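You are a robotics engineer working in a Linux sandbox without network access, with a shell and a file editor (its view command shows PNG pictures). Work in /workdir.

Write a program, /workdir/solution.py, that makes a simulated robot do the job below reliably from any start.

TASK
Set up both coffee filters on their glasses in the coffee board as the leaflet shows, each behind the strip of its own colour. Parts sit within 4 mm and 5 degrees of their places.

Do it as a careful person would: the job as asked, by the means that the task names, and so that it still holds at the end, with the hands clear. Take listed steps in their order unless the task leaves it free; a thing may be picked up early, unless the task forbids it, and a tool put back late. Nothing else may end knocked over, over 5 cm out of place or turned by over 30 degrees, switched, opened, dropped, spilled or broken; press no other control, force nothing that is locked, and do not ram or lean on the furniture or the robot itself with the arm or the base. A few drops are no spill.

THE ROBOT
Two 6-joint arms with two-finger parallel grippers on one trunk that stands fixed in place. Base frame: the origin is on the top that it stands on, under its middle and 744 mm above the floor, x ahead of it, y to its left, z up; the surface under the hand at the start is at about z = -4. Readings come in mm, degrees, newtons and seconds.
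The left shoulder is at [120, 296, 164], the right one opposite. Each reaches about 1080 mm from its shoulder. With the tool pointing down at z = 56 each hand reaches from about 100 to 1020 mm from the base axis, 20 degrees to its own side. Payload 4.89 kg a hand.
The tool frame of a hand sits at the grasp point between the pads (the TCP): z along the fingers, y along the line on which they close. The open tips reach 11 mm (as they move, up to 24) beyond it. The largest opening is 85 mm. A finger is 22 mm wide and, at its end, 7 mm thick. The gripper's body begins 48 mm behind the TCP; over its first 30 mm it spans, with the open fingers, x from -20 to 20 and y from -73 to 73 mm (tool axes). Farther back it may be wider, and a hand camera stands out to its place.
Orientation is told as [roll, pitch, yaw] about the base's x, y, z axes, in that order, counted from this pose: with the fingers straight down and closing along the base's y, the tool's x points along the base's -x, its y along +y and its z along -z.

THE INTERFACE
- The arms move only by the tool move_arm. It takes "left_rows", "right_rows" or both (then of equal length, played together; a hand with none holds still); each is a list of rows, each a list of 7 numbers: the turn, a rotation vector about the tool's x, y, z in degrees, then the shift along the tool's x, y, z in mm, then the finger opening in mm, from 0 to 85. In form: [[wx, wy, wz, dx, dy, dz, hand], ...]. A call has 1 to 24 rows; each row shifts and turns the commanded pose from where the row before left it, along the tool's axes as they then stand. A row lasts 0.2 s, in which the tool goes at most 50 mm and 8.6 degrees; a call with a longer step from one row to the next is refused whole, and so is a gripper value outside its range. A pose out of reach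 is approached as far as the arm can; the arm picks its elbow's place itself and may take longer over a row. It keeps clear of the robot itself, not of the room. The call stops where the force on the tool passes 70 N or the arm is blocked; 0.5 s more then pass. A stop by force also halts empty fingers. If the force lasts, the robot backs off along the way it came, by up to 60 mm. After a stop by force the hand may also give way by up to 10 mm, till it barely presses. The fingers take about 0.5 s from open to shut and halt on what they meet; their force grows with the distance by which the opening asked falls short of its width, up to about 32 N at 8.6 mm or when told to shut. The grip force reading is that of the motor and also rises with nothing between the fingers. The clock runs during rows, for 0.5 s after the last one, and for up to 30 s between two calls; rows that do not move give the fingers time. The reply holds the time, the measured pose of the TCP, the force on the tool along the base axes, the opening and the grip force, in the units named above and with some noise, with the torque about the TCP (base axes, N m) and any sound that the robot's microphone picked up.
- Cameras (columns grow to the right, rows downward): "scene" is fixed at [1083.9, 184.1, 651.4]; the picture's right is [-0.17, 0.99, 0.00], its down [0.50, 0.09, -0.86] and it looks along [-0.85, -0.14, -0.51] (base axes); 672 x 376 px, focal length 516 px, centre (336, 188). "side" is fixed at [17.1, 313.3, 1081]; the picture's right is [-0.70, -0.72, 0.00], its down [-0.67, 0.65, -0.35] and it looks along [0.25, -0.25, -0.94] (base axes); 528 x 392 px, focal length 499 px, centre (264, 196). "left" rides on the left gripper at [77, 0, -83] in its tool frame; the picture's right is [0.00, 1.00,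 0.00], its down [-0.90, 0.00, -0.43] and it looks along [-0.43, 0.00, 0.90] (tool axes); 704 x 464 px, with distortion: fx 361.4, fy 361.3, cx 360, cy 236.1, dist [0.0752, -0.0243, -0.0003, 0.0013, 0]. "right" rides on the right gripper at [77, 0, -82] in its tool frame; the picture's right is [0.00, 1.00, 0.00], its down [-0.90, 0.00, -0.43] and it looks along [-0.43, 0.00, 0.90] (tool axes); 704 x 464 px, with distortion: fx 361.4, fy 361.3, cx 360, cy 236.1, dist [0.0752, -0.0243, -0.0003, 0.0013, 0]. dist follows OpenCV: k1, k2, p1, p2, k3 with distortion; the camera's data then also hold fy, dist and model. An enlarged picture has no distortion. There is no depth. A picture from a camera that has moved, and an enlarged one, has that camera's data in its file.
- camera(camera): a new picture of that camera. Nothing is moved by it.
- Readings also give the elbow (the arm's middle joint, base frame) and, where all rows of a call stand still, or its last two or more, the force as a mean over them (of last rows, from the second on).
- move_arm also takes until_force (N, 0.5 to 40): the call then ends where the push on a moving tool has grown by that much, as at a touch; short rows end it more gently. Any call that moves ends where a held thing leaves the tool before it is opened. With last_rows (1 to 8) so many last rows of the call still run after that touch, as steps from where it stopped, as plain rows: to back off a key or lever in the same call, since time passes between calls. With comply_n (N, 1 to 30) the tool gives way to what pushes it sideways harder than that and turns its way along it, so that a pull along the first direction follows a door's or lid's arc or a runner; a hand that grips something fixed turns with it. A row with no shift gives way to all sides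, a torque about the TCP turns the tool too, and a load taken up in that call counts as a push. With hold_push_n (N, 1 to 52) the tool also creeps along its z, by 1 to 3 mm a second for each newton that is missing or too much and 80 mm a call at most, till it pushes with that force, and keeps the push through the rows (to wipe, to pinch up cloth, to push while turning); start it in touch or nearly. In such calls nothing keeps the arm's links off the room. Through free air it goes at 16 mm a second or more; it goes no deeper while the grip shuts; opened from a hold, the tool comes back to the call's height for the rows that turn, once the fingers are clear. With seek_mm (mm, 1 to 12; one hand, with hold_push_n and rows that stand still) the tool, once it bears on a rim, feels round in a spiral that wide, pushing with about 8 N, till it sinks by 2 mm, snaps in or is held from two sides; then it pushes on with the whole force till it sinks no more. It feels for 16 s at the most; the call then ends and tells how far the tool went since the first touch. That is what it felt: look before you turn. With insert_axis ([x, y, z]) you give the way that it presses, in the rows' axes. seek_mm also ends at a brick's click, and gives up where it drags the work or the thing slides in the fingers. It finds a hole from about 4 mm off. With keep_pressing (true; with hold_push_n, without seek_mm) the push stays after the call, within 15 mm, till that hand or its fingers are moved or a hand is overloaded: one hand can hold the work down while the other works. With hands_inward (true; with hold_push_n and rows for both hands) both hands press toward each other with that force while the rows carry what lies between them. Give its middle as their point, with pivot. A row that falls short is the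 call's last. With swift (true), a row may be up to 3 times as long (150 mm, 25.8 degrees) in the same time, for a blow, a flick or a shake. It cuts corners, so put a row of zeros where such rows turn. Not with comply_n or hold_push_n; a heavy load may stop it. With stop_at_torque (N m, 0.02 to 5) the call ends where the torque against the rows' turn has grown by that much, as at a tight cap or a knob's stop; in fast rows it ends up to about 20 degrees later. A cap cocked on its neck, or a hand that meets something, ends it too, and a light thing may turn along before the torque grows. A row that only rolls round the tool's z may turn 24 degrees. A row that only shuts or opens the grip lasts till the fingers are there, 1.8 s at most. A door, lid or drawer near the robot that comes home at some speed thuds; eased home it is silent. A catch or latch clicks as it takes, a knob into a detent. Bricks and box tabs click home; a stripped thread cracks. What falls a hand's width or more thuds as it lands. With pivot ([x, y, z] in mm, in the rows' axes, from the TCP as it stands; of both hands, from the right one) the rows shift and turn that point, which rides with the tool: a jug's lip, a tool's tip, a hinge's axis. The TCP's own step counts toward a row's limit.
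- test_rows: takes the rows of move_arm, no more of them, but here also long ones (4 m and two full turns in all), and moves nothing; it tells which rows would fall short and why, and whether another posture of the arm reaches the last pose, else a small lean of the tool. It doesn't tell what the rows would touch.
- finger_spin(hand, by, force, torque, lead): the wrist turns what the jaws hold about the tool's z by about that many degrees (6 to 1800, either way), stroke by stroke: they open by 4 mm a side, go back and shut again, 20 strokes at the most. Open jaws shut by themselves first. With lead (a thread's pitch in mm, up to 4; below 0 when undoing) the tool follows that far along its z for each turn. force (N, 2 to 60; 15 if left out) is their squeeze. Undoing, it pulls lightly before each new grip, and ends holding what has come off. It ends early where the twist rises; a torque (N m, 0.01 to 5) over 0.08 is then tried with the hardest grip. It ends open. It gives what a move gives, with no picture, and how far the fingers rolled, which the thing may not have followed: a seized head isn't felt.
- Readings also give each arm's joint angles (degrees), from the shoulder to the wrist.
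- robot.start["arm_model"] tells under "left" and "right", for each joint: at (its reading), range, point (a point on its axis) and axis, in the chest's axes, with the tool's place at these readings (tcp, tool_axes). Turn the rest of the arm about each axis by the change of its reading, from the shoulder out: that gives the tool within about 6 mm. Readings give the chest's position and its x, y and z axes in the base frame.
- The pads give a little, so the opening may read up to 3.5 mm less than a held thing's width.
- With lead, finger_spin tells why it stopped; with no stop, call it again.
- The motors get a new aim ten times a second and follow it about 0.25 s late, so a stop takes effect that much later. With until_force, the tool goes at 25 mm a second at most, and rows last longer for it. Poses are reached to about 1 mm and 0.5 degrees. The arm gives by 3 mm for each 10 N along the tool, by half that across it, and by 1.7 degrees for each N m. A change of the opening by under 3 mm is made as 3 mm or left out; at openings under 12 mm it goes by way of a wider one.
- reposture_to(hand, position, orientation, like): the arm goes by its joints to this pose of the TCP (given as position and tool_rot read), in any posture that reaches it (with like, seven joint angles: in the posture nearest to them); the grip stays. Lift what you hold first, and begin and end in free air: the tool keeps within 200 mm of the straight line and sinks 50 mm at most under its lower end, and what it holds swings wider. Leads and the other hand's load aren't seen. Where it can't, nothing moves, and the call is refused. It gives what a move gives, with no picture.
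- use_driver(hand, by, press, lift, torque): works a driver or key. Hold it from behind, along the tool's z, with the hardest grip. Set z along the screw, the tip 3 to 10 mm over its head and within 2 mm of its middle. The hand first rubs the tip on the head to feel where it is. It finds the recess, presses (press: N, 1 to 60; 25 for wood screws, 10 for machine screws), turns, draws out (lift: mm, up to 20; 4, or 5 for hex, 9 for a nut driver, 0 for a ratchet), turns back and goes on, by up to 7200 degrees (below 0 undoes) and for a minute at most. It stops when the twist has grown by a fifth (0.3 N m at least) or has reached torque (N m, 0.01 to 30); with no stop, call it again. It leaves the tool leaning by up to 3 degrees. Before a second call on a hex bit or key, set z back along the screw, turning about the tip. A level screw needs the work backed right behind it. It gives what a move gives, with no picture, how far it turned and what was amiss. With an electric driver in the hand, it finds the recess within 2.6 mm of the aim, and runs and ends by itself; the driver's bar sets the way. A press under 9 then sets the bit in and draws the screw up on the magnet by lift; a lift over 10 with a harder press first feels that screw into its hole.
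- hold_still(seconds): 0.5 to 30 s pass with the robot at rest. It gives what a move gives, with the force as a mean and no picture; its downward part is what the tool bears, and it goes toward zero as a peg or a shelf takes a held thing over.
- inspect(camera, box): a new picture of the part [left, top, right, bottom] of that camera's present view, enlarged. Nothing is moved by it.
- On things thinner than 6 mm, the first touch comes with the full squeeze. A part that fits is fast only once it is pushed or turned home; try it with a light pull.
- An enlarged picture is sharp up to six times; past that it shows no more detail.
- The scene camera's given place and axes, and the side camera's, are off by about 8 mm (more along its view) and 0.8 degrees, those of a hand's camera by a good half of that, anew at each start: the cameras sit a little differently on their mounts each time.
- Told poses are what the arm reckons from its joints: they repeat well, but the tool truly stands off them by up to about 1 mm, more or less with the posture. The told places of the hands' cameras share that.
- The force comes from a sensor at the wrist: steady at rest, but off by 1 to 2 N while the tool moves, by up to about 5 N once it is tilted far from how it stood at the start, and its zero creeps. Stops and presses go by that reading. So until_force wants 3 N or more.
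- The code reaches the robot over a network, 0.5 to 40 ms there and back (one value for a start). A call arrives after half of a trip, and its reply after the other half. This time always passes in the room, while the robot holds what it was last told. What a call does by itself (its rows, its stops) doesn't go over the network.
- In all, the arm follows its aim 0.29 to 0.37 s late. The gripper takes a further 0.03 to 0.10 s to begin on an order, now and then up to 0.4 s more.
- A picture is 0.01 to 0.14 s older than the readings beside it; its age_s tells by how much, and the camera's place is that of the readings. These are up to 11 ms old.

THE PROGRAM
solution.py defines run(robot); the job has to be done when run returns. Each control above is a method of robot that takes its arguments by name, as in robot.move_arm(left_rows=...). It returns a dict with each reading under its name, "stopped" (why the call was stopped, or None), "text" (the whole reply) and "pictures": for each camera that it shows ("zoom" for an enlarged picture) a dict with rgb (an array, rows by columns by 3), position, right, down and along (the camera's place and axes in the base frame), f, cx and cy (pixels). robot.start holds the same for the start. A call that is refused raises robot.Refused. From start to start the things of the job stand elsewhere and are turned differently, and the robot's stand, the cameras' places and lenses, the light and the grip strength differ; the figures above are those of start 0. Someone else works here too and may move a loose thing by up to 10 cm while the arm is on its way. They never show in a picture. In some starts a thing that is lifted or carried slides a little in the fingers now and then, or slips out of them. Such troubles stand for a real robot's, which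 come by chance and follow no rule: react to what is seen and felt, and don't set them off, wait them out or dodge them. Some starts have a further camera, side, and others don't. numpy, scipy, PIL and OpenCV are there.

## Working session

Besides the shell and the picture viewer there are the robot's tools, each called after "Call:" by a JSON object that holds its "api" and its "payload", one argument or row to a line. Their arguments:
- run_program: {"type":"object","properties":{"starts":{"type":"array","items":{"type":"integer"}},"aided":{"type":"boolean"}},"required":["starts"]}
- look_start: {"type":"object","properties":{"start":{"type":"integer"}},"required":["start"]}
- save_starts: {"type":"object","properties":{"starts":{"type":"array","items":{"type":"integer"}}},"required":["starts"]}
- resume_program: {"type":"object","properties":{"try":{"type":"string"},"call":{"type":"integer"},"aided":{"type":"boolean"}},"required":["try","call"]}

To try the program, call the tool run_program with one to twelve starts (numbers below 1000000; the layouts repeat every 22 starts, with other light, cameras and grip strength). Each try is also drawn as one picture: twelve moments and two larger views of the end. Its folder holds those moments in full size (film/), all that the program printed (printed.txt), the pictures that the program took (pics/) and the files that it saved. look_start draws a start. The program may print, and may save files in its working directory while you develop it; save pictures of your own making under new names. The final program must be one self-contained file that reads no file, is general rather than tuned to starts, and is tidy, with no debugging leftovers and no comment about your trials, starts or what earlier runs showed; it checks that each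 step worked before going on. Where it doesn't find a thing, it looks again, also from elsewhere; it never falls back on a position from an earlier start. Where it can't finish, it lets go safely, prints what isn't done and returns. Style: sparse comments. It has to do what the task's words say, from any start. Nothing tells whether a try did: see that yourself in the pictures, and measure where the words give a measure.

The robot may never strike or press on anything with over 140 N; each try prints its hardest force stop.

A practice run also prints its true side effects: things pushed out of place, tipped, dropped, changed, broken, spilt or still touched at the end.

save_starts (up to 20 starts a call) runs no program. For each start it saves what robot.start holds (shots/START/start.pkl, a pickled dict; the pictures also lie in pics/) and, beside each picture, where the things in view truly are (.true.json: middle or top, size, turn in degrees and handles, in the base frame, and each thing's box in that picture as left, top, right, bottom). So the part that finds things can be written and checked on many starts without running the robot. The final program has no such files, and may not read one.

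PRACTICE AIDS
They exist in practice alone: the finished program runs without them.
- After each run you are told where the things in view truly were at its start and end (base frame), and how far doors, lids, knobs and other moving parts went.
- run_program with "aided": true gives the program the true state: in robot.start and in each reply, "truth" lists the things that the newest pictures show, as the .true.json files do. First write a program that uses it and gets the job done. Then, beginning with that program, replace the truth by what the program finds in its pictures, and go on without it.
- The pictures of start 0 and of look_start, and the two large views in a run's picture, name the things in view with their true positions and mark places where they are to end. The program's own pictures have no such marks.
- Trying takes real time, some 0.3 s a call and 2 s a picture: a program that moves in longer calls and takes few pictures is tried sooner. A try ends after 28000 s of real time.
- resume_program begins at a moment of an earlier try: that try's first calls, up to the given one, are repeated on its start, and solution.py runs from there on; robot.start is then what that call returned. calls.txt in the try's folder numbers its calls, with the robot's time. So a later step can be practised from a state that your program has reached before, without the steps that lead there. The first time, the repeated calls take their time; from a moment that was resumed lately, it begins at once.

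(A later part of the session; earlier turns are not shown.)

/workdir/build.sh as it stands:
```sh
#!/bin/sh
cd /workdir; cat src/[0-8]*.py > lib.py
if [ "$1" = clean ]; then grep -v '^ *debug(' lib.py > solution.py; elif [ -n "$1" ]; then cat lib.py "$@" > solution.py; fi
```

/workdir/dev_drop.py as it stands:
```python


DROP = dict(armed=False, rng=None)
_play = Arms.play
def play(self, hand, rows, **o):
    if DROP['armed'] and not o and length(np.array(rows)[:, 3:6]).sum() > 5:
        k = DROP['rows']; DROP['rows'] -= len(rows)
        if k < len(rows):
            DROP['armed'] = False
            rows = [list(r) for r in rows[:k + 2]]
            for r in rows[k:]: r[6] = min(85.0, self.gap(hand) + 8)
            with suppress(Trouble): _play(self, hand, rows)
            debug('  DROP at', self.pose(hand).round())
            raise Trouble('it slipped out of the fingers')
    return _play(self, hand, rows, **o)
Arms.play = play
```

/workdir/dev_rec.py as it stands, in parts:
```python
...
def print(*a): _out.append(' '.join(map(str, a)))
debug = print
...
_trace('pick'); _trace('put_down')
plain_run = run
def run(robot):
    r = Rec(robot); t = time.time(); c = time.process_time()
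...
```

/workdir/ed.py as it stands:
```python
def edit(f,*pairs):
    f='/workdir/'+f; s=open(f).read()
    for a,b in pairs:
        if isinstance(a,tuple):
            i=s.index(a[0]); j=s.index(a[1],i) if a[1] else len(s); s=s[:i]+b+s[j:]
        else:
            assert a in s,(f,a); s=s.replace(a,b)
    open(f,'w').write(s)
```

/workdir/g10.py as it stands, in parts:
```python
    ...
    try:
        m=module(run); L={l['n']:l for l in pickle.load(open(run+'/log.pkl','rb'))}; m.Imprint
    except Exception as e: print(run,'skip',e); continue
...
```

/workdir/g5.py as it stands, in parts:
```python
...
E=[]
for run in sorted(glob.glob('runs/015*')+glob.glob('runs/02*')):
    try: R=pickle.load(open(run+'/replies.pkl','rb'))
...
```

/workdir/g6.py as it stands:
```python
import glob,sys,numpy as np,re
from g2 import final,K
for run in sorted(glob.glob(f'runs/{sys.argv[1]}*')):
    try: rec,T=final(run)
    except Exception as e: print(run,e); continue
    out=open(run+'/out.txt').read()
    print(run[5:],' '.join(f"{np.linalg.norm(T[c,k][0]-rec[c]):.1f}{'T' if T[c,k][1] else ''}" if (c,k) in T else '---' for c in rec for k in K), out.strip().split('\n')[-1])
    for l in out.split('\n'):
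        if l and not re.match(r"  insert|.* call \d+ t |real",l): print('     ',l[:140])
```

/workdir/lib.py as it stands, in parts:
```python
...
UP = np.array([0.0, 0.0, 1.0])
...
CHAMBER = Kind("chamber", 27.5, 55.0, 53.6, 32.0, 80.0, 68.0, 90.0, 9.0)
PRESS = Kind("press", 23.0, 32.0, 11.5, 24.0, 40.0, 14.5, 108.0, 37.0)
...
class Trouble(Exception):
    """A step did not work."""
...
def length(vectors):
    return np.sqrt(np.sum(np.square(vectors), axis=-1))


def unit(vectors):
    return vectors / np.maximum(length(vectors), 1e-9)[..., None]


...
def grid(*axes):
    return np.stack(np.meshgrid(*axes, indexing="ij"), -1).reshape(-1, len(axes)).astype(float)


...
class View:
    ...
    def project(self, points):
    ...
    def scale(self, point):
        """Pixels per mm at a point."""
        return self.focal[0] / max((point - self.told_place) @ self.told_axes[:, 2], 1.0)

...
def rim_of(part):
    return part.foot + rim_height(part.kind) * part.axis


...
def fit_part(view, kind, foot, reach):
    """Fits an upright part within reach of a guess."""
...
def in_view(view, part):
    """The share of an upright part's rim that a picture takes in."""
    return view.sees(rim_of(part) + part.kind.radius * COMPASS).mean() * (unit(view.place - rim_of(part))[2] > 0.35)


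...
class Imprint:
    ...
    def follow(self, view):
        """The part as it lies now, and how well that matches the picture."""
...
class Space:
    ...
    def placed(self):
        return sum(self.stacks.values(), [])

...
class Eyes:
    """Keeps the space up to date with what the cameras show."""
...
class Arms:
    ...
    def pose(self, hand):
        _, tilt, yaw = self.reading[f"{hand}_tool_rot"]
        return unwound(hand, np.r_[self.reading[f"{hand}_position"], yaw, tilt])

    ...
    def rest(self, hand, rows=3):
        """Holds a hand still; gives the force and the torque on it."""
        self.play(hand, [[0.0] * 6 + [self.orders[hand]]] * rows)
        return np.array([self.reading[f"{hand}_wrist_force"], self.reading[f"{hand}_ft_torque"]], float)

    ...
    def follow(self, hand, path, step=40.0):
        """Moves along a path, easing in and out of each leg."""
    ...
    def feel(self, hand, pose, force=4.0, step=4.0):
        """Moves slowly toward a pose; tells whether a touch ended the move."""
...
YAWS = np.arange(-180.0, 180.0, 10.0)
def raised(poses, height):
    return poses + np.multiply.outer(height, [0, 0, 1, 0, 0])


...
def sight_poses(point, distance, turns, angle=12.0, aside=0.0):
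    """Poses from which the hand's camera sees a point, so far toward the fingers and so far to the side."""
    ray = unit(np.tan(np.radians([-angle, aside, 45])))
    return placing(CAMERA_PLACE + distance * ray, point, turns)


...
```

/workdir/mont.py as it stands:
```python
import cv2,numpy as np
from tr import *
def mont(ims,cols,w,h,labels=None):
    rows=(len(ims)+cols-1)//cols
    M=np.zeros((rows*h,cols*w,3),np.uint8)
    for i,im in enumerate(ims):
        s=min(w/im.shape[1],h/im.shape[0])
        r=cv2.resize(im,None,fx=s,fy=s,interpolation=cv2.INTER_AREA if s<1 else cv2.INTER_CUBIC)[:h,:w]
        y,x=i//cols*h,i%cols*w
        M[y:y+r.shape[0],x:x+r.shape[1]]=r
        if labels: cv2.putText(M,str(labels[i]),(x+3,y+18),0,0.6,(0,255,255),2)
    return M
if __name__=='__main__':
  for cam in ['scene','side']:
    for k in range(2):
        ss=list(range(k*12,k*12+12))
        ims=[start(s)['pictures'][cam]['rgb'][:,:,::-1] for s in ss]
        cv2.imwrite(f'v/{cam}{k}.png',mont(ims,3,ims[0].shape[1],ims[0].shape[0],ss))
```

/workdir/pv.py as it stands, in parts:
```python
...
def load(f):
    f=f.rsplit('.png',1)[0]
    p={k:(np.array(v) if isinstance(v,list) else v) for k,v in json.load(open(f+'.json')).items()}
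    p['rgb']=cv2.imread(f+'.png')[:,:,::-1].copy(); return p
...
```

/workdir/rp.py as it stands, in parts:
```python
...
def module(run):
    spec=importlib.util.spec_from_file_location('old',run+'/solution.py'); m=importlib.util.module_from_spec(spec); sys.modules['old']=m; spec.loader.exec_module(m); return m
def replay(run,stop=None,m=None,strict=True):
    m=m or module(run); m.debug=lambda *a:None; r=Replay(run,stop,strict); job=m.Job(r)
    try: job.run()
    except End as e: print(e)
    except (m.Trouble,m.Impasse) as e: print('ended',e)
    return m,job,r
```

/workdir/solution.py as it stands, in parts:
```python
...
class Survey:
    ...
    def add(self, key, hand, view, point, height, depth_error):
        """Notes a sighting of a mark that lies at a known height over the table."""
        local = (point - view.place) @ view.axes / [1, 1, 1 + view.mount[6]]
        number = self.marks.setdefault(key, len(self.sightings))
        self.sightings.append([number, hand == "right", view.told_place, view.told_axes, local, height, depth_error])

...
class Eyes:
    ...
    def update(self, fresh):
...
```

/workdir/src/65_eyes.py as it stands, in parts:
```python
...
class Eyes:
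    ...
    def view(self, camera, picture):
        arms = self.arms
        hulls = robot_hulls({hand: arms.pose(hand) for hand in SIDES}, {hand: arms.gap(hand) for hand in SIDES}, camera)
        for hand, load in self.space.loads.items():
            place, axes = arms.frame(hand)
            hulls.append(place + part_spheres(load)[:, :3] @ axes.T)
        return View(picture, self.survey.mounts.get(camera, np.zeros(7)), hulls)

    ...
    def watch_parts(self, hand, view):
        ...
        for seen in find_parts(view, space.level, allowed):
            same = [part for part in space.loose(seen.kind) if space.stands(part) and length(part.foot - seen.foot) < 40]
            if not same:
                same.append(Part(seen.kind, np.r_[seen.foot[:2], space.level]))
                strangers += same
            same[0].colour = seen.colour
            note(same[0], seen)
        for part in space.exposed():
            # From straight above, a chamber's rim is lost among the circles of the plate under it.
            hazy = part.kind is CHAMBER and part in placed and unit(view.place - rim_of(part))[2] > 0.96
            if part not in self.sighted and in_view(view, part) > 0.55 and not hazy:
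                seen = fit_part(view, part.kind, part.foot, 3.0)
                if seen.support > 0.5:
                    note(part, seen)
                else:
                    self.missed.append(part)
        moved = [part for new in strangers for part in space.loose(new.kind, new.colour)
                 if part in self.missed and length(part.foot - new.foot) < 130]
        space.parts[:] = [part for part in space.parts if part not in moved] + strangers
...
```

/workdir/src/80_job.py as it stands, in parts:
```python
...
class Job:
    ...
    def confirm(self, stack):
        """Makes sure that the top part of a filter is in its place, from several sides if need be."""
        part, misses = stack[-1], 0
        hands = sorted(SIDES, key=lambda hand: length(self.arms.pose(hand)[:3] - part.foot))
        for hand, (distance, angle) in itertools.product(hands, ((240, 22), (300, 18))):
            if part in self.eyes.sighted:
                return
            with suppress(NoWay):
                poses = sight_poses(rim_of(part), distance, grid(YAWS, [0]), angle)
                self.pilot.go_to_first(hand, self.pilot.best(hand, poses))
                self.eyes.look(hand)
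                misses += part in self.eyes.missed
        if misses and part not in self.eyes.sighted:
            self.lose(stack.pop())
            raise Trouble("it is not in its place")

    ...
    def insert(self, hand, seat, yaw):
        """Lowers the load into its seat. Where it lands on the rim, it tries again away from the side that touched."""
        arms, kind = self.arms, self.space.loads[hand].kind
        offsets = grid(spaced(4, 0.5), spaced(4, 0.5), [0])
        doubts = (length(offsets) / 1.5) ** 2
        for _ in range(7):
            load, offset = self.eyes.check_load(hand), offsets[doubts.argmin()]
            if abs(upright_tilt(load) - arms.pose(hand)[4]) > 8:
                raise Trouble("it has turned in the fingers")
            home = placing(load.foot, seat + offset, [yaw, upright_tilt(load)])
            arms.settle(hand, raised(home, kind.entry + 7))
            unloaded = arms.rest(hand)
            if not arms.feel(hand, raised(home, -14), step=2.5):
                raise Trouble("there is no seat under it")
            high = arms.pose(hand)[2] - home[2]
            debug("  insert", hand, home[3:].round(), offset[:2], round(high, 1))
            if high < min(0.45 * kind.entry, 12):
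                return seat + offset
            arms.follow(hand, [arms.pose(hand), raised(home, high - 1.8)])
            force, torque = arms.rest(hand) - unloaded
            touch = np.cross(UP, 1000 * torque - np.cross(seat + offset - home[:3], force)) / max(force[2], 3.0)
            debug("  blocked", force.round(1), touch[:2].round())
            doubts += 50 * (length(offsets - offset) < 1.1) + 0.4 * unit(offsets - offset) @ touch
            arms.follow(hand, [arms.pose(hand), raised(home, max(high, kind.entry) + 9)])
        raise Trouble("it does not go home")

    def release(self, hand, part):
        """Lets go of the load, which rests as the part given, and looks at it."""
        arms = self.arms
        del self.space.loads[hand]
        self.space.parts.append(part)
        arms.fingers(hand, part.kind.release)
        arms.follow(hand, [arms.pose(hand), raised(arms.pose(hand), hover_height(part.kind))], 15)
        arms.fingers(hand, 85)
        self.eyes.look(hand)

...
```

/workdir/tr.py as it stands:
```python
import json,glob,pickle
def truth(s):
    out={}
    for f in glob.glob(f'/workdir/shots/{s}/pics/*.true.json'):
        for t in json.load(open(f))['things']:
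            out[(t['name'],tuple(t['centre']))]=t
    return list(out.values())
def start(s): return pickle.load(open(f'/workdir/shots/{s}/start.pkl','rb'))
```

```bash
cd /workdir && cat > g7.py <<'E'
import sys,numpy as np,cv2,collections
from rp import *
from mont import mont
C=collections.Counter()
for run in sorted(glob.glob('runs/01[345]*')+glob.glob('runs/02*')):
    try: L=pickle.load(open(run+'/log.pkl','rb'))
    except Exception: continue
    for l in L:
        if 'confirm' in l['where'] and 'place' in l['where']: C[run[5:],l['tag']]+=1
print(dict(C))
run='runs/022_start227'; m=module(run); ims=[]; lab=[]
ol=m.Eyes.look
def look(self,hand):
    v=ol(self,hand)
    for part in self.space.placed():
        if part.kind is m.PRESS and m.in_view(v,part)>0.55:
            s=m.fit_part(v,part.kind,part.foot,3.0).support
            x,y=v.project(m.rim_of(part)); h=int(50*v.scale(part.foot)); ims.append(cv2.getRectSubPix(v.rgb[:,:,::-1].copy(),(2*h,2*h),(x,y))); lab.append(f'{s:.2f} {m.unit(v.place-m.rim_of(part))[2]:.2f}')
    return v
m.Eyes.look=look
replay(run,340,m=m)
cv2.imwrite('v/a.png',mont(ims[:18],6,250,250,lab))
E
OMP_NUM_THREADS=1 python g7.py
```

```text
{('013_start0', 'silver press'): 1, ('013_start0', 'gold press'): 1, ('013_start47', 'silver press'): 1, ('013_start47', 'gold press'): 1, ('013_start49', 'silver press'): 1, ('013_start49', 'gold press'): 1, ('013_start53', 'silver press'): 1, ('013_start53', 'gold press'): 1, ('013_start67', 'silver press'): 1, ('013_start67', 'gold press'): 1, ('015_start100', 'silver press'): 1, ('015_start102', 'silver press'): 1, ('015_start102', 'gold press'): 1, ('015_start103', 'gold press'): 1, ('015_start90', 'silver press'): 1, ('015_start90', 'gold press'): 1, ('015_start94', 'silver press'): 1, ('015_start94',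 'gold press'): 1, ('015_start95', 'silver press'): 1, ('015_start95', 'gold press'): 1, ('015_start98', 'gold press'): 1, ('021_start213', 'gold press'): 1, ('021_start214', 'silver press'): 1, ('021_start214', 'gold press'): 1, ('021_start215', 'gold press'): 1, ('021_start216', 'gold chamber'): 4, ('021_start217', 'gold press'): 1, ('021_start219', 'silver press'): 1, ('021_start219', 'gold press'): 1, ('021_start220', 'silver press'): 1, ('021_start220', 'gold press'): 1, ('021_start221', 'silver press'): 1, ('021_start221', 'gold press'): 1, ('022_start216', 'gold chamber'): 1, ('022_start216', 'gold press'): 4, ('022_start222', 'silver press'): 2, ('022_start223', 'silver press'): 1, ('022_start225', 'gold press'): 3, ('022_start226', 'silver press'): 1, ('022_start226', 'gold press'): 1, ('022_start227', 'gold press'): 4, ('022_start228', 'silver press'): 2, ('022_start228', 'gold press'): 2, ('022_start229', 'silver press'): 2, ('022_start229', 'gold press'): 2}
stop
```

View /workdir/v/a.png

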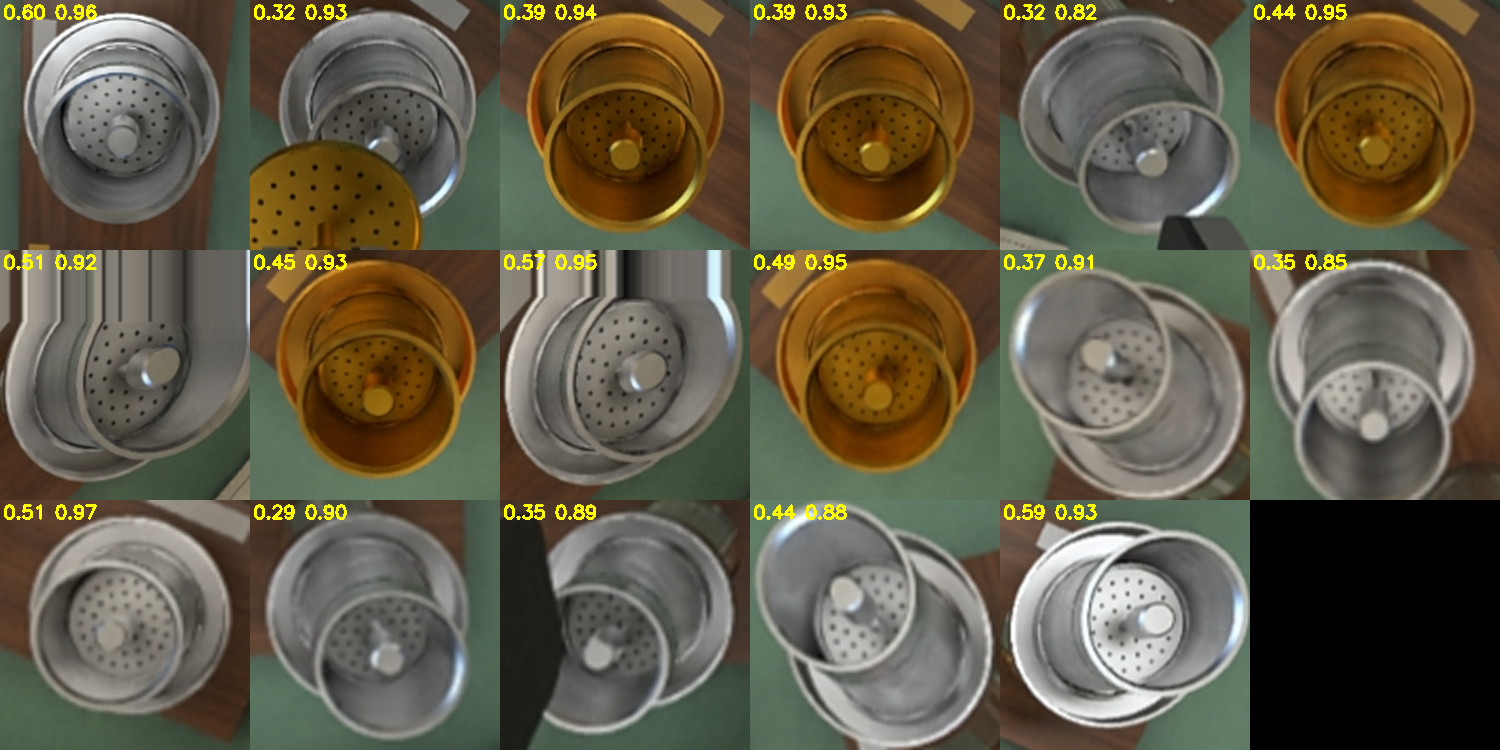

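```bash
cd /workdir && python - <<'E'
from ed import edit
edit('src/65_eyes.py',
('''            # From straight above, a chamber's rim is lost among the circles of the plate under it.
            hazy = part.kind is CHAMBER and part in placed and unit(view.place - rim_of(part))[2] > 0.96
''','''            # A chamber's rim is lost among its plate's circles from straight above; only from there is a press seen.
            steep = unit(view.place - rim_of(part))[2]
            hazy = part in placed and {CHAMBER: steep > 0.96, PRESS: steep < 0.98}.get(part.kind)
'''))
edit('src/80_job.py',
("for hand, (distance, angle) in itertools.product(hands, ((240, 22), (300, 18))):","for hand, distance in itertools.product(hands, (230, 300)):"),
("poses = sight_poses(rim_of(part), distance, grid(YAWS, [0]), angle)","poses = sight_poses(rim_of(part), distance, grid(YAWS, [0]), 20 if part.kind is CHAMBER else 4)"))
edit('dev_rec.py',("plain_run = run\n",'''_confirm = Job.confirm
def confirm(self, stack):
    part = stack[-1]; _confirm(self, stack)
    if part.support < 0.66: debug('  weak', part.kind.name, round(part.support, 2))
Job.confirm = confirm
plain_run = run
'''))
E
./build.sh dev_rec.py; grep -B2 -A3 blocked runs/022_start216/out.txt runs/022_start223/out.txt -h | cut -c1-100;  grep -B1 -A3 "met something" runs/022_start222/out.txt
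```

```text
silver glass call 33 t 53.0
  insert left [-100.    2.] [0. 0.] 7.5
  blocked [-0.9 -0.9  3.8] [20. -6.]
  insert left [-100.    2.] [-1.   0.5] 5.7
  blocked [-1.3 -3.1  4.5] [29. 31.]
  insert left [-100.    2.] [-2.  -0.5] -1.6
gold glass call 81 t 112.0
  insert left [-90.   0.] [0. 0.] -0.1
--
silver glass call 35 t 50.9
  insert left [-210.    0.] [0. 0.] 6.6
  blocked [ 0.1  0.  -0.3] [-6.  3.]
  insert left [-210.    0.] [ 1.  -0.5] 6.6
  blocked [-0.1  0.5 -0.3] [9. 5.]
  insert left [-210.    0.] [ 0.5 -1.5] 0.1
gold glass call 78 t 100.0
  insert left [-120.    0.] [0. 0.] -0.5
gold plate call 119 t 153.0
The plate of the gold filter: the fingers met something on the way down.
The plate of the gold filter: it is not where it was.
  insert right [50.  0.] [0. 0.] -0.1
silver chamber call 159 t 204.3
```

```bash
cd /workdir && python - <<'E'
import pickle
for run,a,b in (('022_start223',48,74),('022_start222',135,150)):
  R=pickle.load(open(f'runs/{run}/replies.pkl','rb'))
  for n in range(a,b):
    nm,kw,o=R[n]
    if nm=='move_arm':
        h='left' if 'left_rows' in kw else 'right'; print(n,len(kw[h+'_rows']),kw.get('until_force'),o[h+'_position'],o[h+'_wrist_force'],o[h+'_finger_gap'],(o['stopped'] or '')[:70])
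E
```

```text
48 11 None [160.3, 41.5, 148.3] [0.2, -0.2, -1.0] 56.4 
49 1 None [160.2, 41.6, 149.0] [0.1, -0.1, -1.0] 56.4 
52 5 None [211.4, 10.2, 114.5] [-0.1, 0.3, -1.2] 56.4 
54 3 None [211.3, 11.0, 93.1] [0.0, -0.3, -1.0] 56.4 
55 1 None [211.3, 11.1, 92.8] [0.3, 0.0, -1.0] 56.4 
56 1 None [211.3, 11.1, 92.8] [0.0, -0.2, -0.9] 56.4 
57 3 None [211.3, 11.1, 92.8] [0.1, -0.4, -0.9] 56.4 
58 13 4.0 [211.3, 10.1, 82.2] [0.1, 0.2, -1.6] 56.4 stopped in row 6 (left hand): the force on the tool changed by as much
59 1 None [211.4, 11.4, 81.2] [0.2, -0.5, -1.5] 56.4 
60 3 None [211.4, 11.4, 80.9] [0.2, -0.4, -1.2] 56.4 
61 1 None [210.5, 10.2, 94.9] [0.1, -0.4, -1.0] 56.4 
63 1 None [212.7, 10.4, 92.1] [0.0, -0.6, -1.0] 56.4 
64 1 None [211.4, 10.5, 92.5] [0.0, -0.4, -1.1] 56.4 
65 1 None [212.7, 10.6, 92.4] [0.2, -0.1, -0.9] 56.4 
66 3 None [212.8, 10.6, 92.4] [0.2, -0.1, -0.8] 56.4 
67 13 4.0 [212.6, 10.7, 82.0] [-0.2, 0.0, -1.1] 56.4 stopped in row 6 (left hand): the force on the tool changed by as much
68 1 None [212.4, 9.7, 81.0] [0.2, 0.6, -0.5] 56.4 
69 3 None [212.4, 9.7, 80.9] [0.1, 0.4, -1.1] 56.4 
70 1 None [212.4, 10.2, 95.0] [0.1, -0.4, -0.9] 56.4 
72 1 None [211.5, 9.1, 92.3] [0.3, 0.1, -1.2] 56.4 
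73 3 None [211.5, 9.2, 92.3] [0.4, 0.0, -1.3] 56.4 
136 4 None [195.4, 204.2, 39.0] [0.0, -0.2, 0.5] 85.1 
137 1 None [196.6, 204.7, 39.1] [-0.2, 0.0, 0.5] 85.1 
138 1 None [195.6, 203.5, 38.1] [0.3, 0.0, 0.3] 85.1 
139 8 6.0 [196.4, 204.7, 9.0] [-0.2, -0.3, 0.3] 85.1 
141 3 None [196.5, 204.8, 9.5] [-0.3, -0.2, 0.7] 79.2 
142 5 None [196.6, 204.7, 38.8] [-0.2, 0.2, -0.1] 79.2 
145 8 None [196.9, 203.8, 210.2] [-0.1, 0.1, -0.4] 79.2 
146 22 None [344.4, -75.6, 209.3] [-0.7, 0.3, 0.1] 79.2 
147 1 None [344.4, -75.5, 209.3] [-0.6, 0.3, 0.0] 79.2 
```

```bash
cd /workdir && python - <<'E'
from ed import edit
edit('src/80_job.py',
(('''            unloaded = arms.rest(hand)
            if not arms.feel''','    def release(self'),'''            wrench = self.lower(hand, home)
            if wrench is None:
                return seat + offset
            force, torque = wrench
            touch = np.cross(UP, 1000 * torque - np.cross(seat + offset - home[:3], force)) / max(force[2], 3.0)
            debug("  blocked", offset[:2], force.round(1), touch[:2].round())
            doubts += 50 * (length(offsets - offset) < 1.1) + 0.4 * unit(offsets - offset) @ touch
            here = arms.pose(hand)
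            arms.follow(hand, [here, raised(home, max(here[2] - home[2], kind.entry) + 9)])
        raise Trouble("it does not go home")

    def lower(self, hand, home):
        """Lowers the load till it bears. Unless it is home then, gives the force and the torque that hold it up."""
        arms, unloaded = self.arms, self.arms.rest(hand)
        for _ in range(3):
            if not arms.feel(hand, raised(home, -14), step=2.5):
                raise Trouble("there is no seat under it")
            high = arms.pose(hand)[2] - home[2]
            debug("  insert", hand, home[3:].round(), round(high, 1))
            if high < min(0.45 * self.space.loads[hand].kind.entry, 12):
                return None
            arms.follow(hand, [arms.pose(hand), raised(home, high - 1.8)])
            wrench = arms.rest(hand) - unloaded
            if wrench[0, 2] > 1.5:
                break
        return wrench

'''))
E
./build.sh dev_rec.py; python -c "import solution"
```

```text
(no output)
```

Call:
{"api": "run_program", "payload": {
  "starts": [230,231,232,233,238,253,260,275,282,297],
  "aided": true
}}

```text
start 230: the program ran to its end; ended at 468 s after 339 calls; force stops 0; side effects: none; picture: runs/023_start230/film.png
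truly, at the start (base frame, mm): coffee glass middle [308.0, 6.0, 29.0], turned -106.0 degrees; silver filter plate middle [251.0, -385.0, 2.0], turned 10.0 degrees; silver filter chamber middle [418.0, 178.0, 19.0], turned -86.0 degrees; silver filter press middle [-52.0, -275.0, 7.0], turned 6.0 degrees; silver filter lid middle [246.0, 333.0, 5.0], turned -31.0 degrees; coffee glass middle [279.0, -249.0, 29.0], turned -87.0 degrees; gold filter plate middle [236.0, 227.0, 2.0], turned 165.0 degrees; gold filter chamber middle [263.0, -142.0, 19.0], turned 72.0 degrees; gold filter press middle [309.0, 108.0, 7.0], turned -3.0 degrees; gold filter lid middle [127.0, -232.0, 5.0], turned 123.0 degrees; coffee filter leaflet middle [520.0, -83.0, 124.0], turned -103.0 degrees
truly, at the end (base frame, mm): coffee glass middle [181.0, 21.0, 41.0], turned -56.0 degrees; silver filter plate middle [180.0, 21.0, 80.0], turned -31.0 degrees; silver filter chamber middle [181.0, 21.0, 109.0], turned -56.0 degrees; silver filter lid middle [182.0, 21.0, 144.0], turned -42.0 degrees; coffee glass middle [156.0, -107.0, 41.0], turned -98.0 degrees; gold filter plate middle [155.0, -108.0, 80.0], turned 115.0 degrees; gold filter chamber middle [155.0, -107.0, 109.0], turned 21.0 degrees; gold filter press middle [154.0, -107.0, 115.0], turned 47.0 degrees; gold filter lid middle [155.0, -106.0, 144.0], turned 113.0 degrees; coffee board middle [168.0, -42.0, 2.0], turned -102.0 degrees; coffee filter leaflet middle [520.0, -83.0, 124.0], turned -103.0 degrees

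start 231: the program ran to its end; ended at 509 s after 352 calls; force stops 0; side effects: none; picture: runs/023_start231/film.png
truly, at the start (base frame, mm): coffee glass middle [170.0, -257.0, 29.0], turned 15.0 degrees; silver filter plate middle [323.0, 258.0, 2.0], turned -147.0 degrees; silver filter chamber middle [405.0, -206.0, 19.0], turned 96.0 degrees; silver filter press middle [194.0, 383.0, 7.0], turned -103.0 degrees; silver filter lid middle [413.0, -399.0, 5.0], turned -77.0 degrees; coffee glass middle [2.0, 105.0, 29.0], turned 76.0 degrees; gold filter plate middle [27.0, -103.0, 2.0], turned 85.0 degrees; gold filter chamber middle [166.0, 169.0, 19.0], turned 153.0 degrees; gold filter press middle [200.0, -345.0, 7.0], turned -143.0 degrees; gold filter lid middle [356.0, 61.0, 5.0], turned 120.0 degrees; coffee board middle [176.0, -66.0, 2.0], turned 95.0 degrees
truly, at the end (base frame, mm): coffee glass middle [180.0, -131.0, 41.0], turned 66.0 degrees; silver filter plate middle [181.0, -132.0, 80.0], turned 113.0 degrees; silver filter chamber middle [181.0, -132.0, 109.0], turned 6.0 degrees; silver filter press middle [181.0, -132.0, 115.0], turned -144.0 degrees; silver filter lid middle [181.0, -131.0, 144.0], turned -167.0 degrees; coffee glass middle [171.0, -2.0, 41.0], turned 26.0 degrees; gold filter plate middle [171.0, -2.0, 80.0], turned 65.0 degrees; gold filter chamber middle [170.0, -2.0, 109.0], turned -167.0 degrees; gold filter press middle [170.0, -2.0, 115.0], turned -103.0 degrees; gold filter lid middle [170.0, -2.0, 144.0], turned 150.0 degrees; coffee board middle [176.0, -66.0, 2.0], turned 95.0 degrees; coffee filter leaflet middle [-169.0, -94.0, 124.0], turned 95.0 degrees

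start 232: the program ran to its end; ended at 407 s after 324 calls; force stops 0; side effects: none; picture: runs/023_start232/film.png
truly, at the start (base frame, mm): coffee glass middle [230.0, 358.0, 32.0], turned -97.0 degrees; silver filter plate middle [264.0, -199.0, 5.0], turned 40.0 degrees; silver filter chamber middle [324.0, 337.0, 22.0], turned -91.0 degrees; silver filter press middle [88.0, -22.0, 10.0], turned -74.0 degrees; silver filter lid middle [390.0, 242.0, 8.0], turned 117.0 degrees; coffee glass middle [459.0, -32.0, 32.0], turned -111.0 degrees; gold filter plate middle [34.0, 218.0, 5.0], turned -115.0 degrees; gold filter chamber middle [479.0, -164.0, 22.0], turned 63.0 degrees; gold filter press middle [256.0, 511.0, 10.0], turned -67.0 degrees; gold filter lid middle [354.0, -314.0, 8.0], turned -155.0 degrees; coffee filter leaflet middle [582.0, 222.0, 127.0], turned -78.0 degrees; coffee board middle [255.0, 111.0, 5.0], turned -80.0 degrees
truly, at the end (base frame, mm): coffee glass middle [266.0, 47.0, 44.0], turned -56.0 degrees; silver filter plate middle [244.0, 175.0, 83.0], turned -80.0 degrees; silver filter chamber middle [245.0, 175.0, 112.0], turned -11.0 degrees; silver filter lid middle [244.0, 175.0, 147.0], turned 146.0 degrees; coffee glass middle [244.0, 175.0, 44.0], turned -151.0 degrees; gold filter plate middle [266.0, 48.0, 83.0], turned -175.0 degrees; gold filter chamber middle [266.0, 47.0, 112.0], turned 32.0 degrees; gold filter press middle [267.0, 47.0, 118.0], turned -46.0 degrees; gold filter lid middle [266.0, 48.0, 147.0], turned -135.0 degrees; coffee board middle [255.0, 111.0, 5.0], turned -80.0 degrees; coffee filter leaflet middle [582.0, 222.0, 127.0], turned -78.0 degrees

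start 233: the program ran to its end; ended at 484 s after 366 calls; force stops 0; side effects: none; picture: runs/023_start233/film.png
truly, at the start (base frame, mm): coffee glass middle [369.0, 350.0, 30.0], turned -89.0 degrees; silver filter plate middle [417.0, 61.0, 3.0], turned -64.0 degrees; silver filter chamber middle [227.0, 328.0, 20.0], turned 116.0 degrees; silver filter press middle [389.0, 191.0, 8.0], turned 72.0 degrees; silver filter lid middle [462.0, 297.0, 6.0], turned -78.0 degrees; coffee glass middle [286.0, -85.0, 30.0], turned -72.0 degrees; gold filter plate middle [258.0, 456.0, 3.0], turned 59.0 degrees; gold filter chamber middle [405.0, -165.0, 20.0], turned -101.0 degrees; gold filter press middle [181.0, 623.0, 8.0], turned 28.0 degrees; gold filter lid middle [314.0, -240.0, 6.0], turned -100.0 degrees; coffee filter leaflet middle [618.0, 243.0, 125.0], turned -90.0 degrees; coffee board middle [271.0, 134.0, 3.0], turned -89.0 degrees
truly, at the end (base frame, mm): coffee glass middle [271.0, 198.0, 42.0], turned -38.0 degrees; silver filter plate middle [269.0, 199.0, 81.0], turned -104.0 degrees; silver filter chamber middle [270.0, 199.0, 110.0], turned 126.0 degrees; silver filter press middle [269.0, 198.0, 116.0], turned 82.0 degrees; silver filter lid middle [270.0, 199.0, 145.0], turned -62.0 degrees; coffee glass middle [273.0, 68.0, 42.0], turned -137.0 degrees; gold filter plate middle [274.0, 69.0, 81.0], turned 43.0 degrees; gold filter chamber middle [274.0, 69.0, 110.0], turned 162.0 degrees; gold filter press middle [274.0, 68.0, 116.0], turned 30.0 degrees; gold filter lid middle [274.0, 69.0, 145.0], turned -110.0 degrees; coffee board middle [271.0, 134.0, 3.0], turned -89.0 degrees; coffee filter leaflet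 middle [618.0, 243.0, 125.0], turned -90.0 degrees

start 238: the program ran to its end; ended at 415 s after 326 calls; force stops 0; side effects: none; picture: runs/023_start238/film.png
truly, at the start (base frame, mm): coffee glass middle [447.0, 216.0, 30.0], turned 180.0 degrees; silver filter plate middle [-45.0, 106.0, 3.0], turned 46.0 degrees; silver filter chamber middle [516.0, 467.0, 20.0], turned -149.0 degrees; silver filter press middle [113.0, 140.0, 9.0], turned -72.0 degrees; silver filter lid middle [617.0, 240.0, 6.0], turned 100.0 degrees; coffee glass middle [224.0, 71.0, 30.0], turned -131.0 degrees; gold filter plate middle [387.0, 408.0, 3.0], turned 157.0 degrees; gold filter chamber middle [-181.0, 40.0, 20.0], turned 117.0 degrees; gold filter press middle [493.0, 339.0, 9.0], turned 58.0 degrees; gold filter lid middle [105.0, -24.0, 6.0], turned 38.0 degrees; coffee filter leaflet middle [454.0, -6.0, 126.0], turned -147.0 degrees; coffee board middle [267.0, 238.0, 4.0], turned -145.0 degrees
truly, at the end (base frame, mm): coffee glass middle [319.0, 275.0, 42.0], turned -120.0 degrees; silver filter plate middle [320.0, 276.0, 81.0], turned 6.0 degrees; silver filter chamber middle [320.0, 275.0, 110.0], turned -108.0 degrees; silver filter press middle [320.0, 276.0, 117.0], turned -61.0 degrees; silver filter lid middle [319.0, 275.0, 145.0], turned 81.0 degrees; coffee glass middle [213.0, 200.0, 42.0], turned -121.0 degrees; gold filter plate middle [214.0, 201.0, 81.0], turned -82.0 degrees; gold filter chamber middle [214.0, 200.0, 110.0], turned 166.0 degrees; gold filter press middle [214.0, 199.0, 117.0], turned 118.0 degrees; gold filter lid middle [214.0, 201.0, 145.0], turned -20.0 degrees; coffee board middle [267.0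, 238.0, 4.0], turned -145.0 degrees; coffee filter leaflet middle [454.0, -6.0, 126.0], turned -147.0 degrees

start 253: the program ran to its end; ended at 452 s after 337 calls; force stops 0; side effects: none; picture: runs/023_start253/film.png
truly, at the start (base frame, mm): coffee glass middle [171.0, -257.0, 29.0], turned 15.0 degrees; silver filter plate middle [323.0, 258.0, 2.0], turned -147.0 degrees; silver filter chamber middle [405.0, -206.0, 19.0], turned 96.0 degrees; silver filter press middle [194.0, 383.0, 7.0], turned -103.0 degrees; silver filter lid middle [413.0, -398.0, 5.0], turned -77.0 degrees; coffee glass middle [2.0, 105.0, 29.0], turned 76.0 degrees; gold filter plate middle [27.0, -103.0, 2.0], turned 85.0 degrees; gold filter chamber middle [166.0, 169.0, 19.0], turned 153.0 degrees; gold filter press middle [200.0, -345.0, 7.0], turned -143.0 degrees; gold filter lid middle [356.0, 61.0, 5.0], turned 120.0 degrees; coffee board middle [176.0, -66.0, 2.0], turned 95.0 degrees
truly, at the end (base frame, mm): coffee glass middle [182.0, -131.0, 41.0], turned 14.0 degrees; silver filter plate middle [182.0, -132.0, 80.0], turned 113.0 degrees; silver filter chamber middle [182.0, -131.0, 109.0], turned 156.0 degrees; silver filter press middle [182.0, -131.0, 115.0], turned -143.0 degrees; silver filter lid middle [181.0, -131.0, 144.0], turned 173.0 degrees; coffee glass middle [171.0, -2.0, 41.0], turned 26.0 degrees; gold filter plate middle [171.0, -1.0, 80.0], turned 65.0 degrees; gold filter chamber middle [171.0, -1.0, 109.0], turned -126.0 degrees; gold filter press middle [171.0, 0.0, 115.0], turned -104.0 degrees; gold filter lid middle [171.0, -2.0, 144.0], turned 161.0 degrees; coffee board middle [176.0, -66.0, 2.0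], turned 95.0 degrees; coffee filter leaflet middle [-169.0, -94.0, 124.0], turned 95.0 degrees

start 260: the program ran to its end; ended at 427 s after 332 calls; force stops 0; side effects: none; picture: runs/023_start260/film.png
truly, at the start (base frame, mm): coffee glass middle [447.0, 216.0, 30.0], turned 180.0 degrees; silver filter plate middle [-45.0, 106.0, 3.0], turned 46.0 degrees; silver filter chamber middle [516.0, 467.0, 20.0], turned -149.0 degrees; silver filter lid middle [617.0, 240.0, 6.0], turned 100.0 degrees; coffee glass middle [224.0, 71.0, 30.0], turned -131.0 degrees; gold filter plate middle [387.0, 408.0, 3.0], turned 157.0 degrees; gold filter chamber middle [-181.0, 40.0, 20.0], turned 117.0 degrees; gold filter press middle [493.0, 339.0, 9.0], turned 58.0 degrees; gold filter lid middle [105.0, -24.0, 6.0], turned 38.0 degrees; coffee filter leaflet middle [454.0, -6.0, 126.0], turned -147.0 degrees; coffee board middle [267.0, 238.0, 4.0], turned -145.0 degrees
truly, at the end (base frame, mm): coffee glass middle [320.0, 275.0, 42.0], turned -120.0 degrees; silver filter plate middle [320.0, 275.0, 81.0], turned 6.0 degrees; silver filter chamber middle [320.0, 275.0, 110.0], turned -108.0 degrees; silver filter lid middle [321.0, 275.0, 145.0], turned 110.0 degrees; coffee glass middle [214.0, 200.0, 42.0], turned -131.0 degrees; gold filter plate middle [213.0, 199.0, 81.0], turned -78.0 degrees; gold filter chamber middle [214.0, 199.0, 110.0], turned 166.0 degrees; gold filter press middle [215.0, 198.0, 117.0], turned 118.0 degrees; gold filter lid middle [215.0, 199.0, 145.0], turned -22.0 degrees; coffee board middle [267.0, 238.0, 4.0], turned -145.0 degrees; coffee filter leaflet middle [454.0, -6.0, 126.0], turned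 -147.0 degrees

start 275: the program ran to its end; ended at 464 s after 346 calls; force stops 0; side effects: none; picture: runs/023_start275/film.png
truly, at the start (base frame, mm): coffee glass middle [171.0, -257.0, 29.0], turned 15.0 degrees; silver filter plate middle [323.0, 258.0, 2.0], turned -147.0 degrees; silver filter chamber middle [405.0, -206.0, 19.0], turned 96.0 degrees; silver filter press middle [194.0, 383.0, 7.0], turned -103.0 degrees; silver filter lid middle [413.0, -398.0, 5.0], turned -77.0 degrees; coffee glass middle [2.0, 105.0, 29.0], turned 76.0 degrees; gold filter plate middle [27.0, -103.0, 2.0], turned 85.0 degrees; gold filter chamber middle [166.0, 169.0, 19.0], turned 153.0 degrees; gold filter press middle [200.0, -345.0, 7.0], turned -143.0 degrees; gold filter lid middle [356.0, 61.0, 5.0], turned 120.0 degrees
truly, at the end (base frame, mm): coffee glass middle [182.0, -131.0, 41.0], turned 15.0 degrees; silver filter plate middle [182.0, -131.0, 80.0], turned 113.0 degrees; silver filter chamber middle [181.0, -132.0, 109.0], turned 6.0 degrees; silver filter press middle [181.0, -132.0, 115.0], turned -144.0 degrees; silver filter lid middle [181.0, -131.0, 144.0], turned -167.0 degrees; coffee glass middle [171.0, -1.0, 41.0], turned 26.0 degrees; gold filter plate middle [171.0, -2.0, 80.0], turned 53.0 degrees; gold filter chamber middle [171.0, -2.0, 109.0], turned -177.0 degrees; gold filter press middle [172.0, -2.0, 115.0], turned -103.0 degrees; gold filter lid middle [171.0, -2.0, 144.0], turned 151.0 degrees; coffee board middle [176.0, -66.0, 2.0], turned 95.0 degrees; coffee filter leaflet middle [-169.0, -94.0, 124.0], turned 95.0 degrees

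start 282: the program ran to its end; ended at 415 s after 328 calls; force stops 0; side effects: none; picture: runs/023_start282/film.png
truly, at the start (base frame, mm): coffee glass middle [447.0, 216.0, 30.0], turned 180.0 degrees; silver filter plate middle [-45.0, 106.0, 3.0], turned 46.0 degrees; silver filter chamber middle [516.0, 467.0, 20.0], turned -149.0 degrees; silver filter press middle [113.0, 140.0, 9.0], turned -72.0 degrees; silver filter lid middle [617.0, 240.0, 6.0], turned 100.0 degrees; coffee glass middle [224.0, 71.0, 30.0], turned -131.0 degrees; gold filter plate middle [387.0, 408.0, 3.0], turned 157.0 degrees; gold filter chamber middle [-181.0, 40.0, 20.0], turned 117.0 degrees; gold filter press middle [493.0, 339.0, 9.0], turned 58.0 degrees; gold filter lid middle [105.0, -24.0, 6.0], turned 38.0 degrees; coffee filter leaflet middle [454.0, -6.0, 126.0], turned -147.0 degrees; coffee board middle [267.0, 238.0, 4.0], turned -145.0 degrees
truly, at the end (base frame, mm): coffee glass middle [320.0, 276.0, 42.0], turned -120.0 degrees; silver filter plate middle [320.0, 276.0, 81.0], turned 7.0 degrees; silver filter chamber middle [321.0, 275.0, 110.0], turned -108.0 degrees; silver filter lid middle [320.0, 276.0, 145.0], turned 111.0 degrees; coffee glass middle [214.0, 201.0, 42.0], turned -121.0 degrees; gold filter plate middle [215.0, 200.0, 81.0], turned -82.0 degrees; gold filter chamber middle [215.0, 201.0, 110.0], turned 167.0 degrees; gold filter press middle [215.0, 200.0, 117.0], turned 119.0 degrees; gold filter lid middle [215.0, 200.0, 145.0], turned -22.0 degrees; coffee board middle [267.0, 238.0, 4.0], turned -145.0 degrees; coffee filter leaflet middle [454.0, -6.0, 126.0], turned -147.0 degrees

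start 297: the program ran to its end; ended at 471 s after 342 calls; force stops 0; side effects: none; picture: runs/023_start297/film.png
truly, at the start (base frame, mm): coffee glass middle [171.0, -257.0, 29.0], turned 15.0 degrees; silver filter plate middle [323.0, 258.0, 2.0], turned -147.0 degrees; silver filter chamber middle [405.0, -206.0, 19.0], turned 96.0 degrees; silver filter press middle [194.0, 383.0, 7.0], turned -103.0 degrees; silver filter lid middle [413.0, -398.0, 5.0], turned -77.0 degrees; coffee glass middle [2.0, 105.0, 29.0], turned 76.0 degrees; gold filter plate middle [27.0, -103.0, 2.0], turned 85.0 degrees; gold filter chamber middle [166.0, 169.0, 19.0], turned 153.0 degrees; gold filter press middle [200.0, -345.0, 7.0], turned -143.0 degrees; gold filter lid middle [356.0, 61.0, 5.0], turned 120.0 degrees; coffee board middle [176.0, -66.0, 2.0], turned 95.0 degrees
truly, at the end (base frame, mm): coffee glass middle [182.0, -132.0, 41.0], turned 14.0 degrees; silver filter plate middle [182.0, -132.0, 80.0], turned 112.0 degrees; silver filter chamber middle [182.0, -131.0, 109.0], turned 156.0 degrees; silver filter press middle [182.0, -132.0, 115.0], turned -143.0 degrees; silver filter lid middle [181.0, -131.0, 144.0], turned 173.0 degrees; coffee glass middle [171.0, -2.0, 41.0], turned 26.0 degrees; gold filter plate middle [172.0, -1.0, 80.0], turned 65.0 degrees; gold filter chamber middle [171.0, -1.0, 109.0], turned -137.0 degrees; gold filter press middle [172.0, -2.0, 115.0], turned -103.0 degrees; gold filter lid middle [171.0, -3.0, 144.0], turned 150.0 degrees; coffee board middle [176.0, -66.0, 2.0], turned 95.0 degrees; coffee filter leaflet middle [-169.0, -94.0, 124.0], turned 95.0 degrees
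```

```bash
cd /workdir && python g6.py 023
```

```text
023_start230 0.8 1.6 0.8 0.7 0.8 2.1 2.5 1.5 1.5 0.7 real 469 cpu 68
023_start231 1.7 1.4 1.4 1.4 0.7 1.0 1.0 0.8 0.8 0.8 real 465 cpu 48
      The glass of the silver filter: it is not where it was.
023_start232 0.3 0.3 1.3 1.0 0.3 0.3 1.1 0.3 0.7 1.1 real 405 cpu 44
023_start233 1.5 0.9 0.1 1.3 0.1 1.3 1.9 1.9 2.1 1.9 real 450 cpu 48
        # 125 move_arm ['stopped in row 5 (right hand): the held thing left the tool; the commanded pose is now the measured one']
      The plate of the gold filter: it slipped out of the fingers.
        # 266 move_arm ['heard: thud', 'stopped in row 7 (left hand): the held thing left the tool; the commanded pose is now the measured one']
      The press of the gold filter: it slipped out of the fingers.
023_start238 1.3 0.8 0.4 0.8 1.3 1.0 0.4 0.8 1.7 0.4 real 399 cpu 42
023_start253 0.4 1.3 0.4 0.4 0.7 1.0 0.7 0.7 1.4 1.0 real 428 cpu 47
023_start260 0.4 0.4 0.4 1.0 0.8 0.8 1.9 1.7 3.0 2.1 real 408 cpu 40
023_start275 0.4 0.4 1.4 1.4 0.7 0.7 1.0 1.0 1.8 1.0 real 437 cpu 49
023_start282 0.8 0.8 0.8 0.8 0.8 0.4 1.4 1.3 1.4 1.4 real 408 cpu 43
023_start297 1.3 1.3 0.4 1.3 0.7 1.0 1.7 0.7 1.8 1.9 real 452 cpu 51
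```

```bash
cd /workdir && cat > dev_dropy.py <<'E'


_fetch = Job.fetch
ONCE = dict(done=set(), rng=None)
def fetch(self, kind, colour):
    rng = ONCE['rng'] = ONCE['rng'] or np.random.default_rng(int(abs(self.space.board[0]) * 1000))
    DROP['armed'] = False
    _fetch(self, kind, colour)
    if self.space.loads and (kind, colour) not in ONCE['done'] and rng.random() < 0.5:
        DROP.update(armed=True, rows=int(rng.integers(2, 14)))
    ONCE['done'].add((kind, colour))
Job.fetch = fetch
E
./build.sh dev_rec.py dev_drop.py dev_dropy.py; python -c "import solution"; python - <<'E'
import pickle,glob,numpy as np
for run in sorted(glob.glob('runs/0*')):
    try: R=pickle.load(open(run+'/replies.pkl','rb'))
    except Exception: continue
    if 'DROP' in open(run+'/solution.py').read(): continue
    for n,(nm,kw,o) in enumerate(R):
        if nm=='move_arm':
            h='left' if 'left_rows' in kw else 'right'
            if kw.get('until_force')==6.0: t0,p0=o['time'],np.array(o[h+'_position'])
            if 'left the tool' in (o['stopped'] or ''): print(run[5:],n,round(o['time']-t0,1),(np.array(o[h+'_position'])-p0).round(),kw[h+'_rows'][0][6])
E
```

```text
015_start92 191 6.8 [-78. 151. 135.] 43.6
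017_start104 463 5.1 [-1.  1. 30.] 47.2
017_start104 510 5.5 [65. 12. 86.] 69.6
020_start208 67 9.6 [ 77. -35. 105.] 47.2
020_start209 120 3.5 [ 0.  0. 28.] 47.2
020_start211 396 8.1 [  3. -21.  56.] 43.6
020_start211 475 7.4 [  1.   1. 398.] 1.5
022_start216 264 7.0 [-57. -35. 210.] 1.5
022_start224 197 6.1 [-44. 100.  92.] 43.6
023_start233 125 3.5 [-0.  0. 29.] 69.6
023_start233 266 6.1 [ -2.  -1. 184.] 1.5
```

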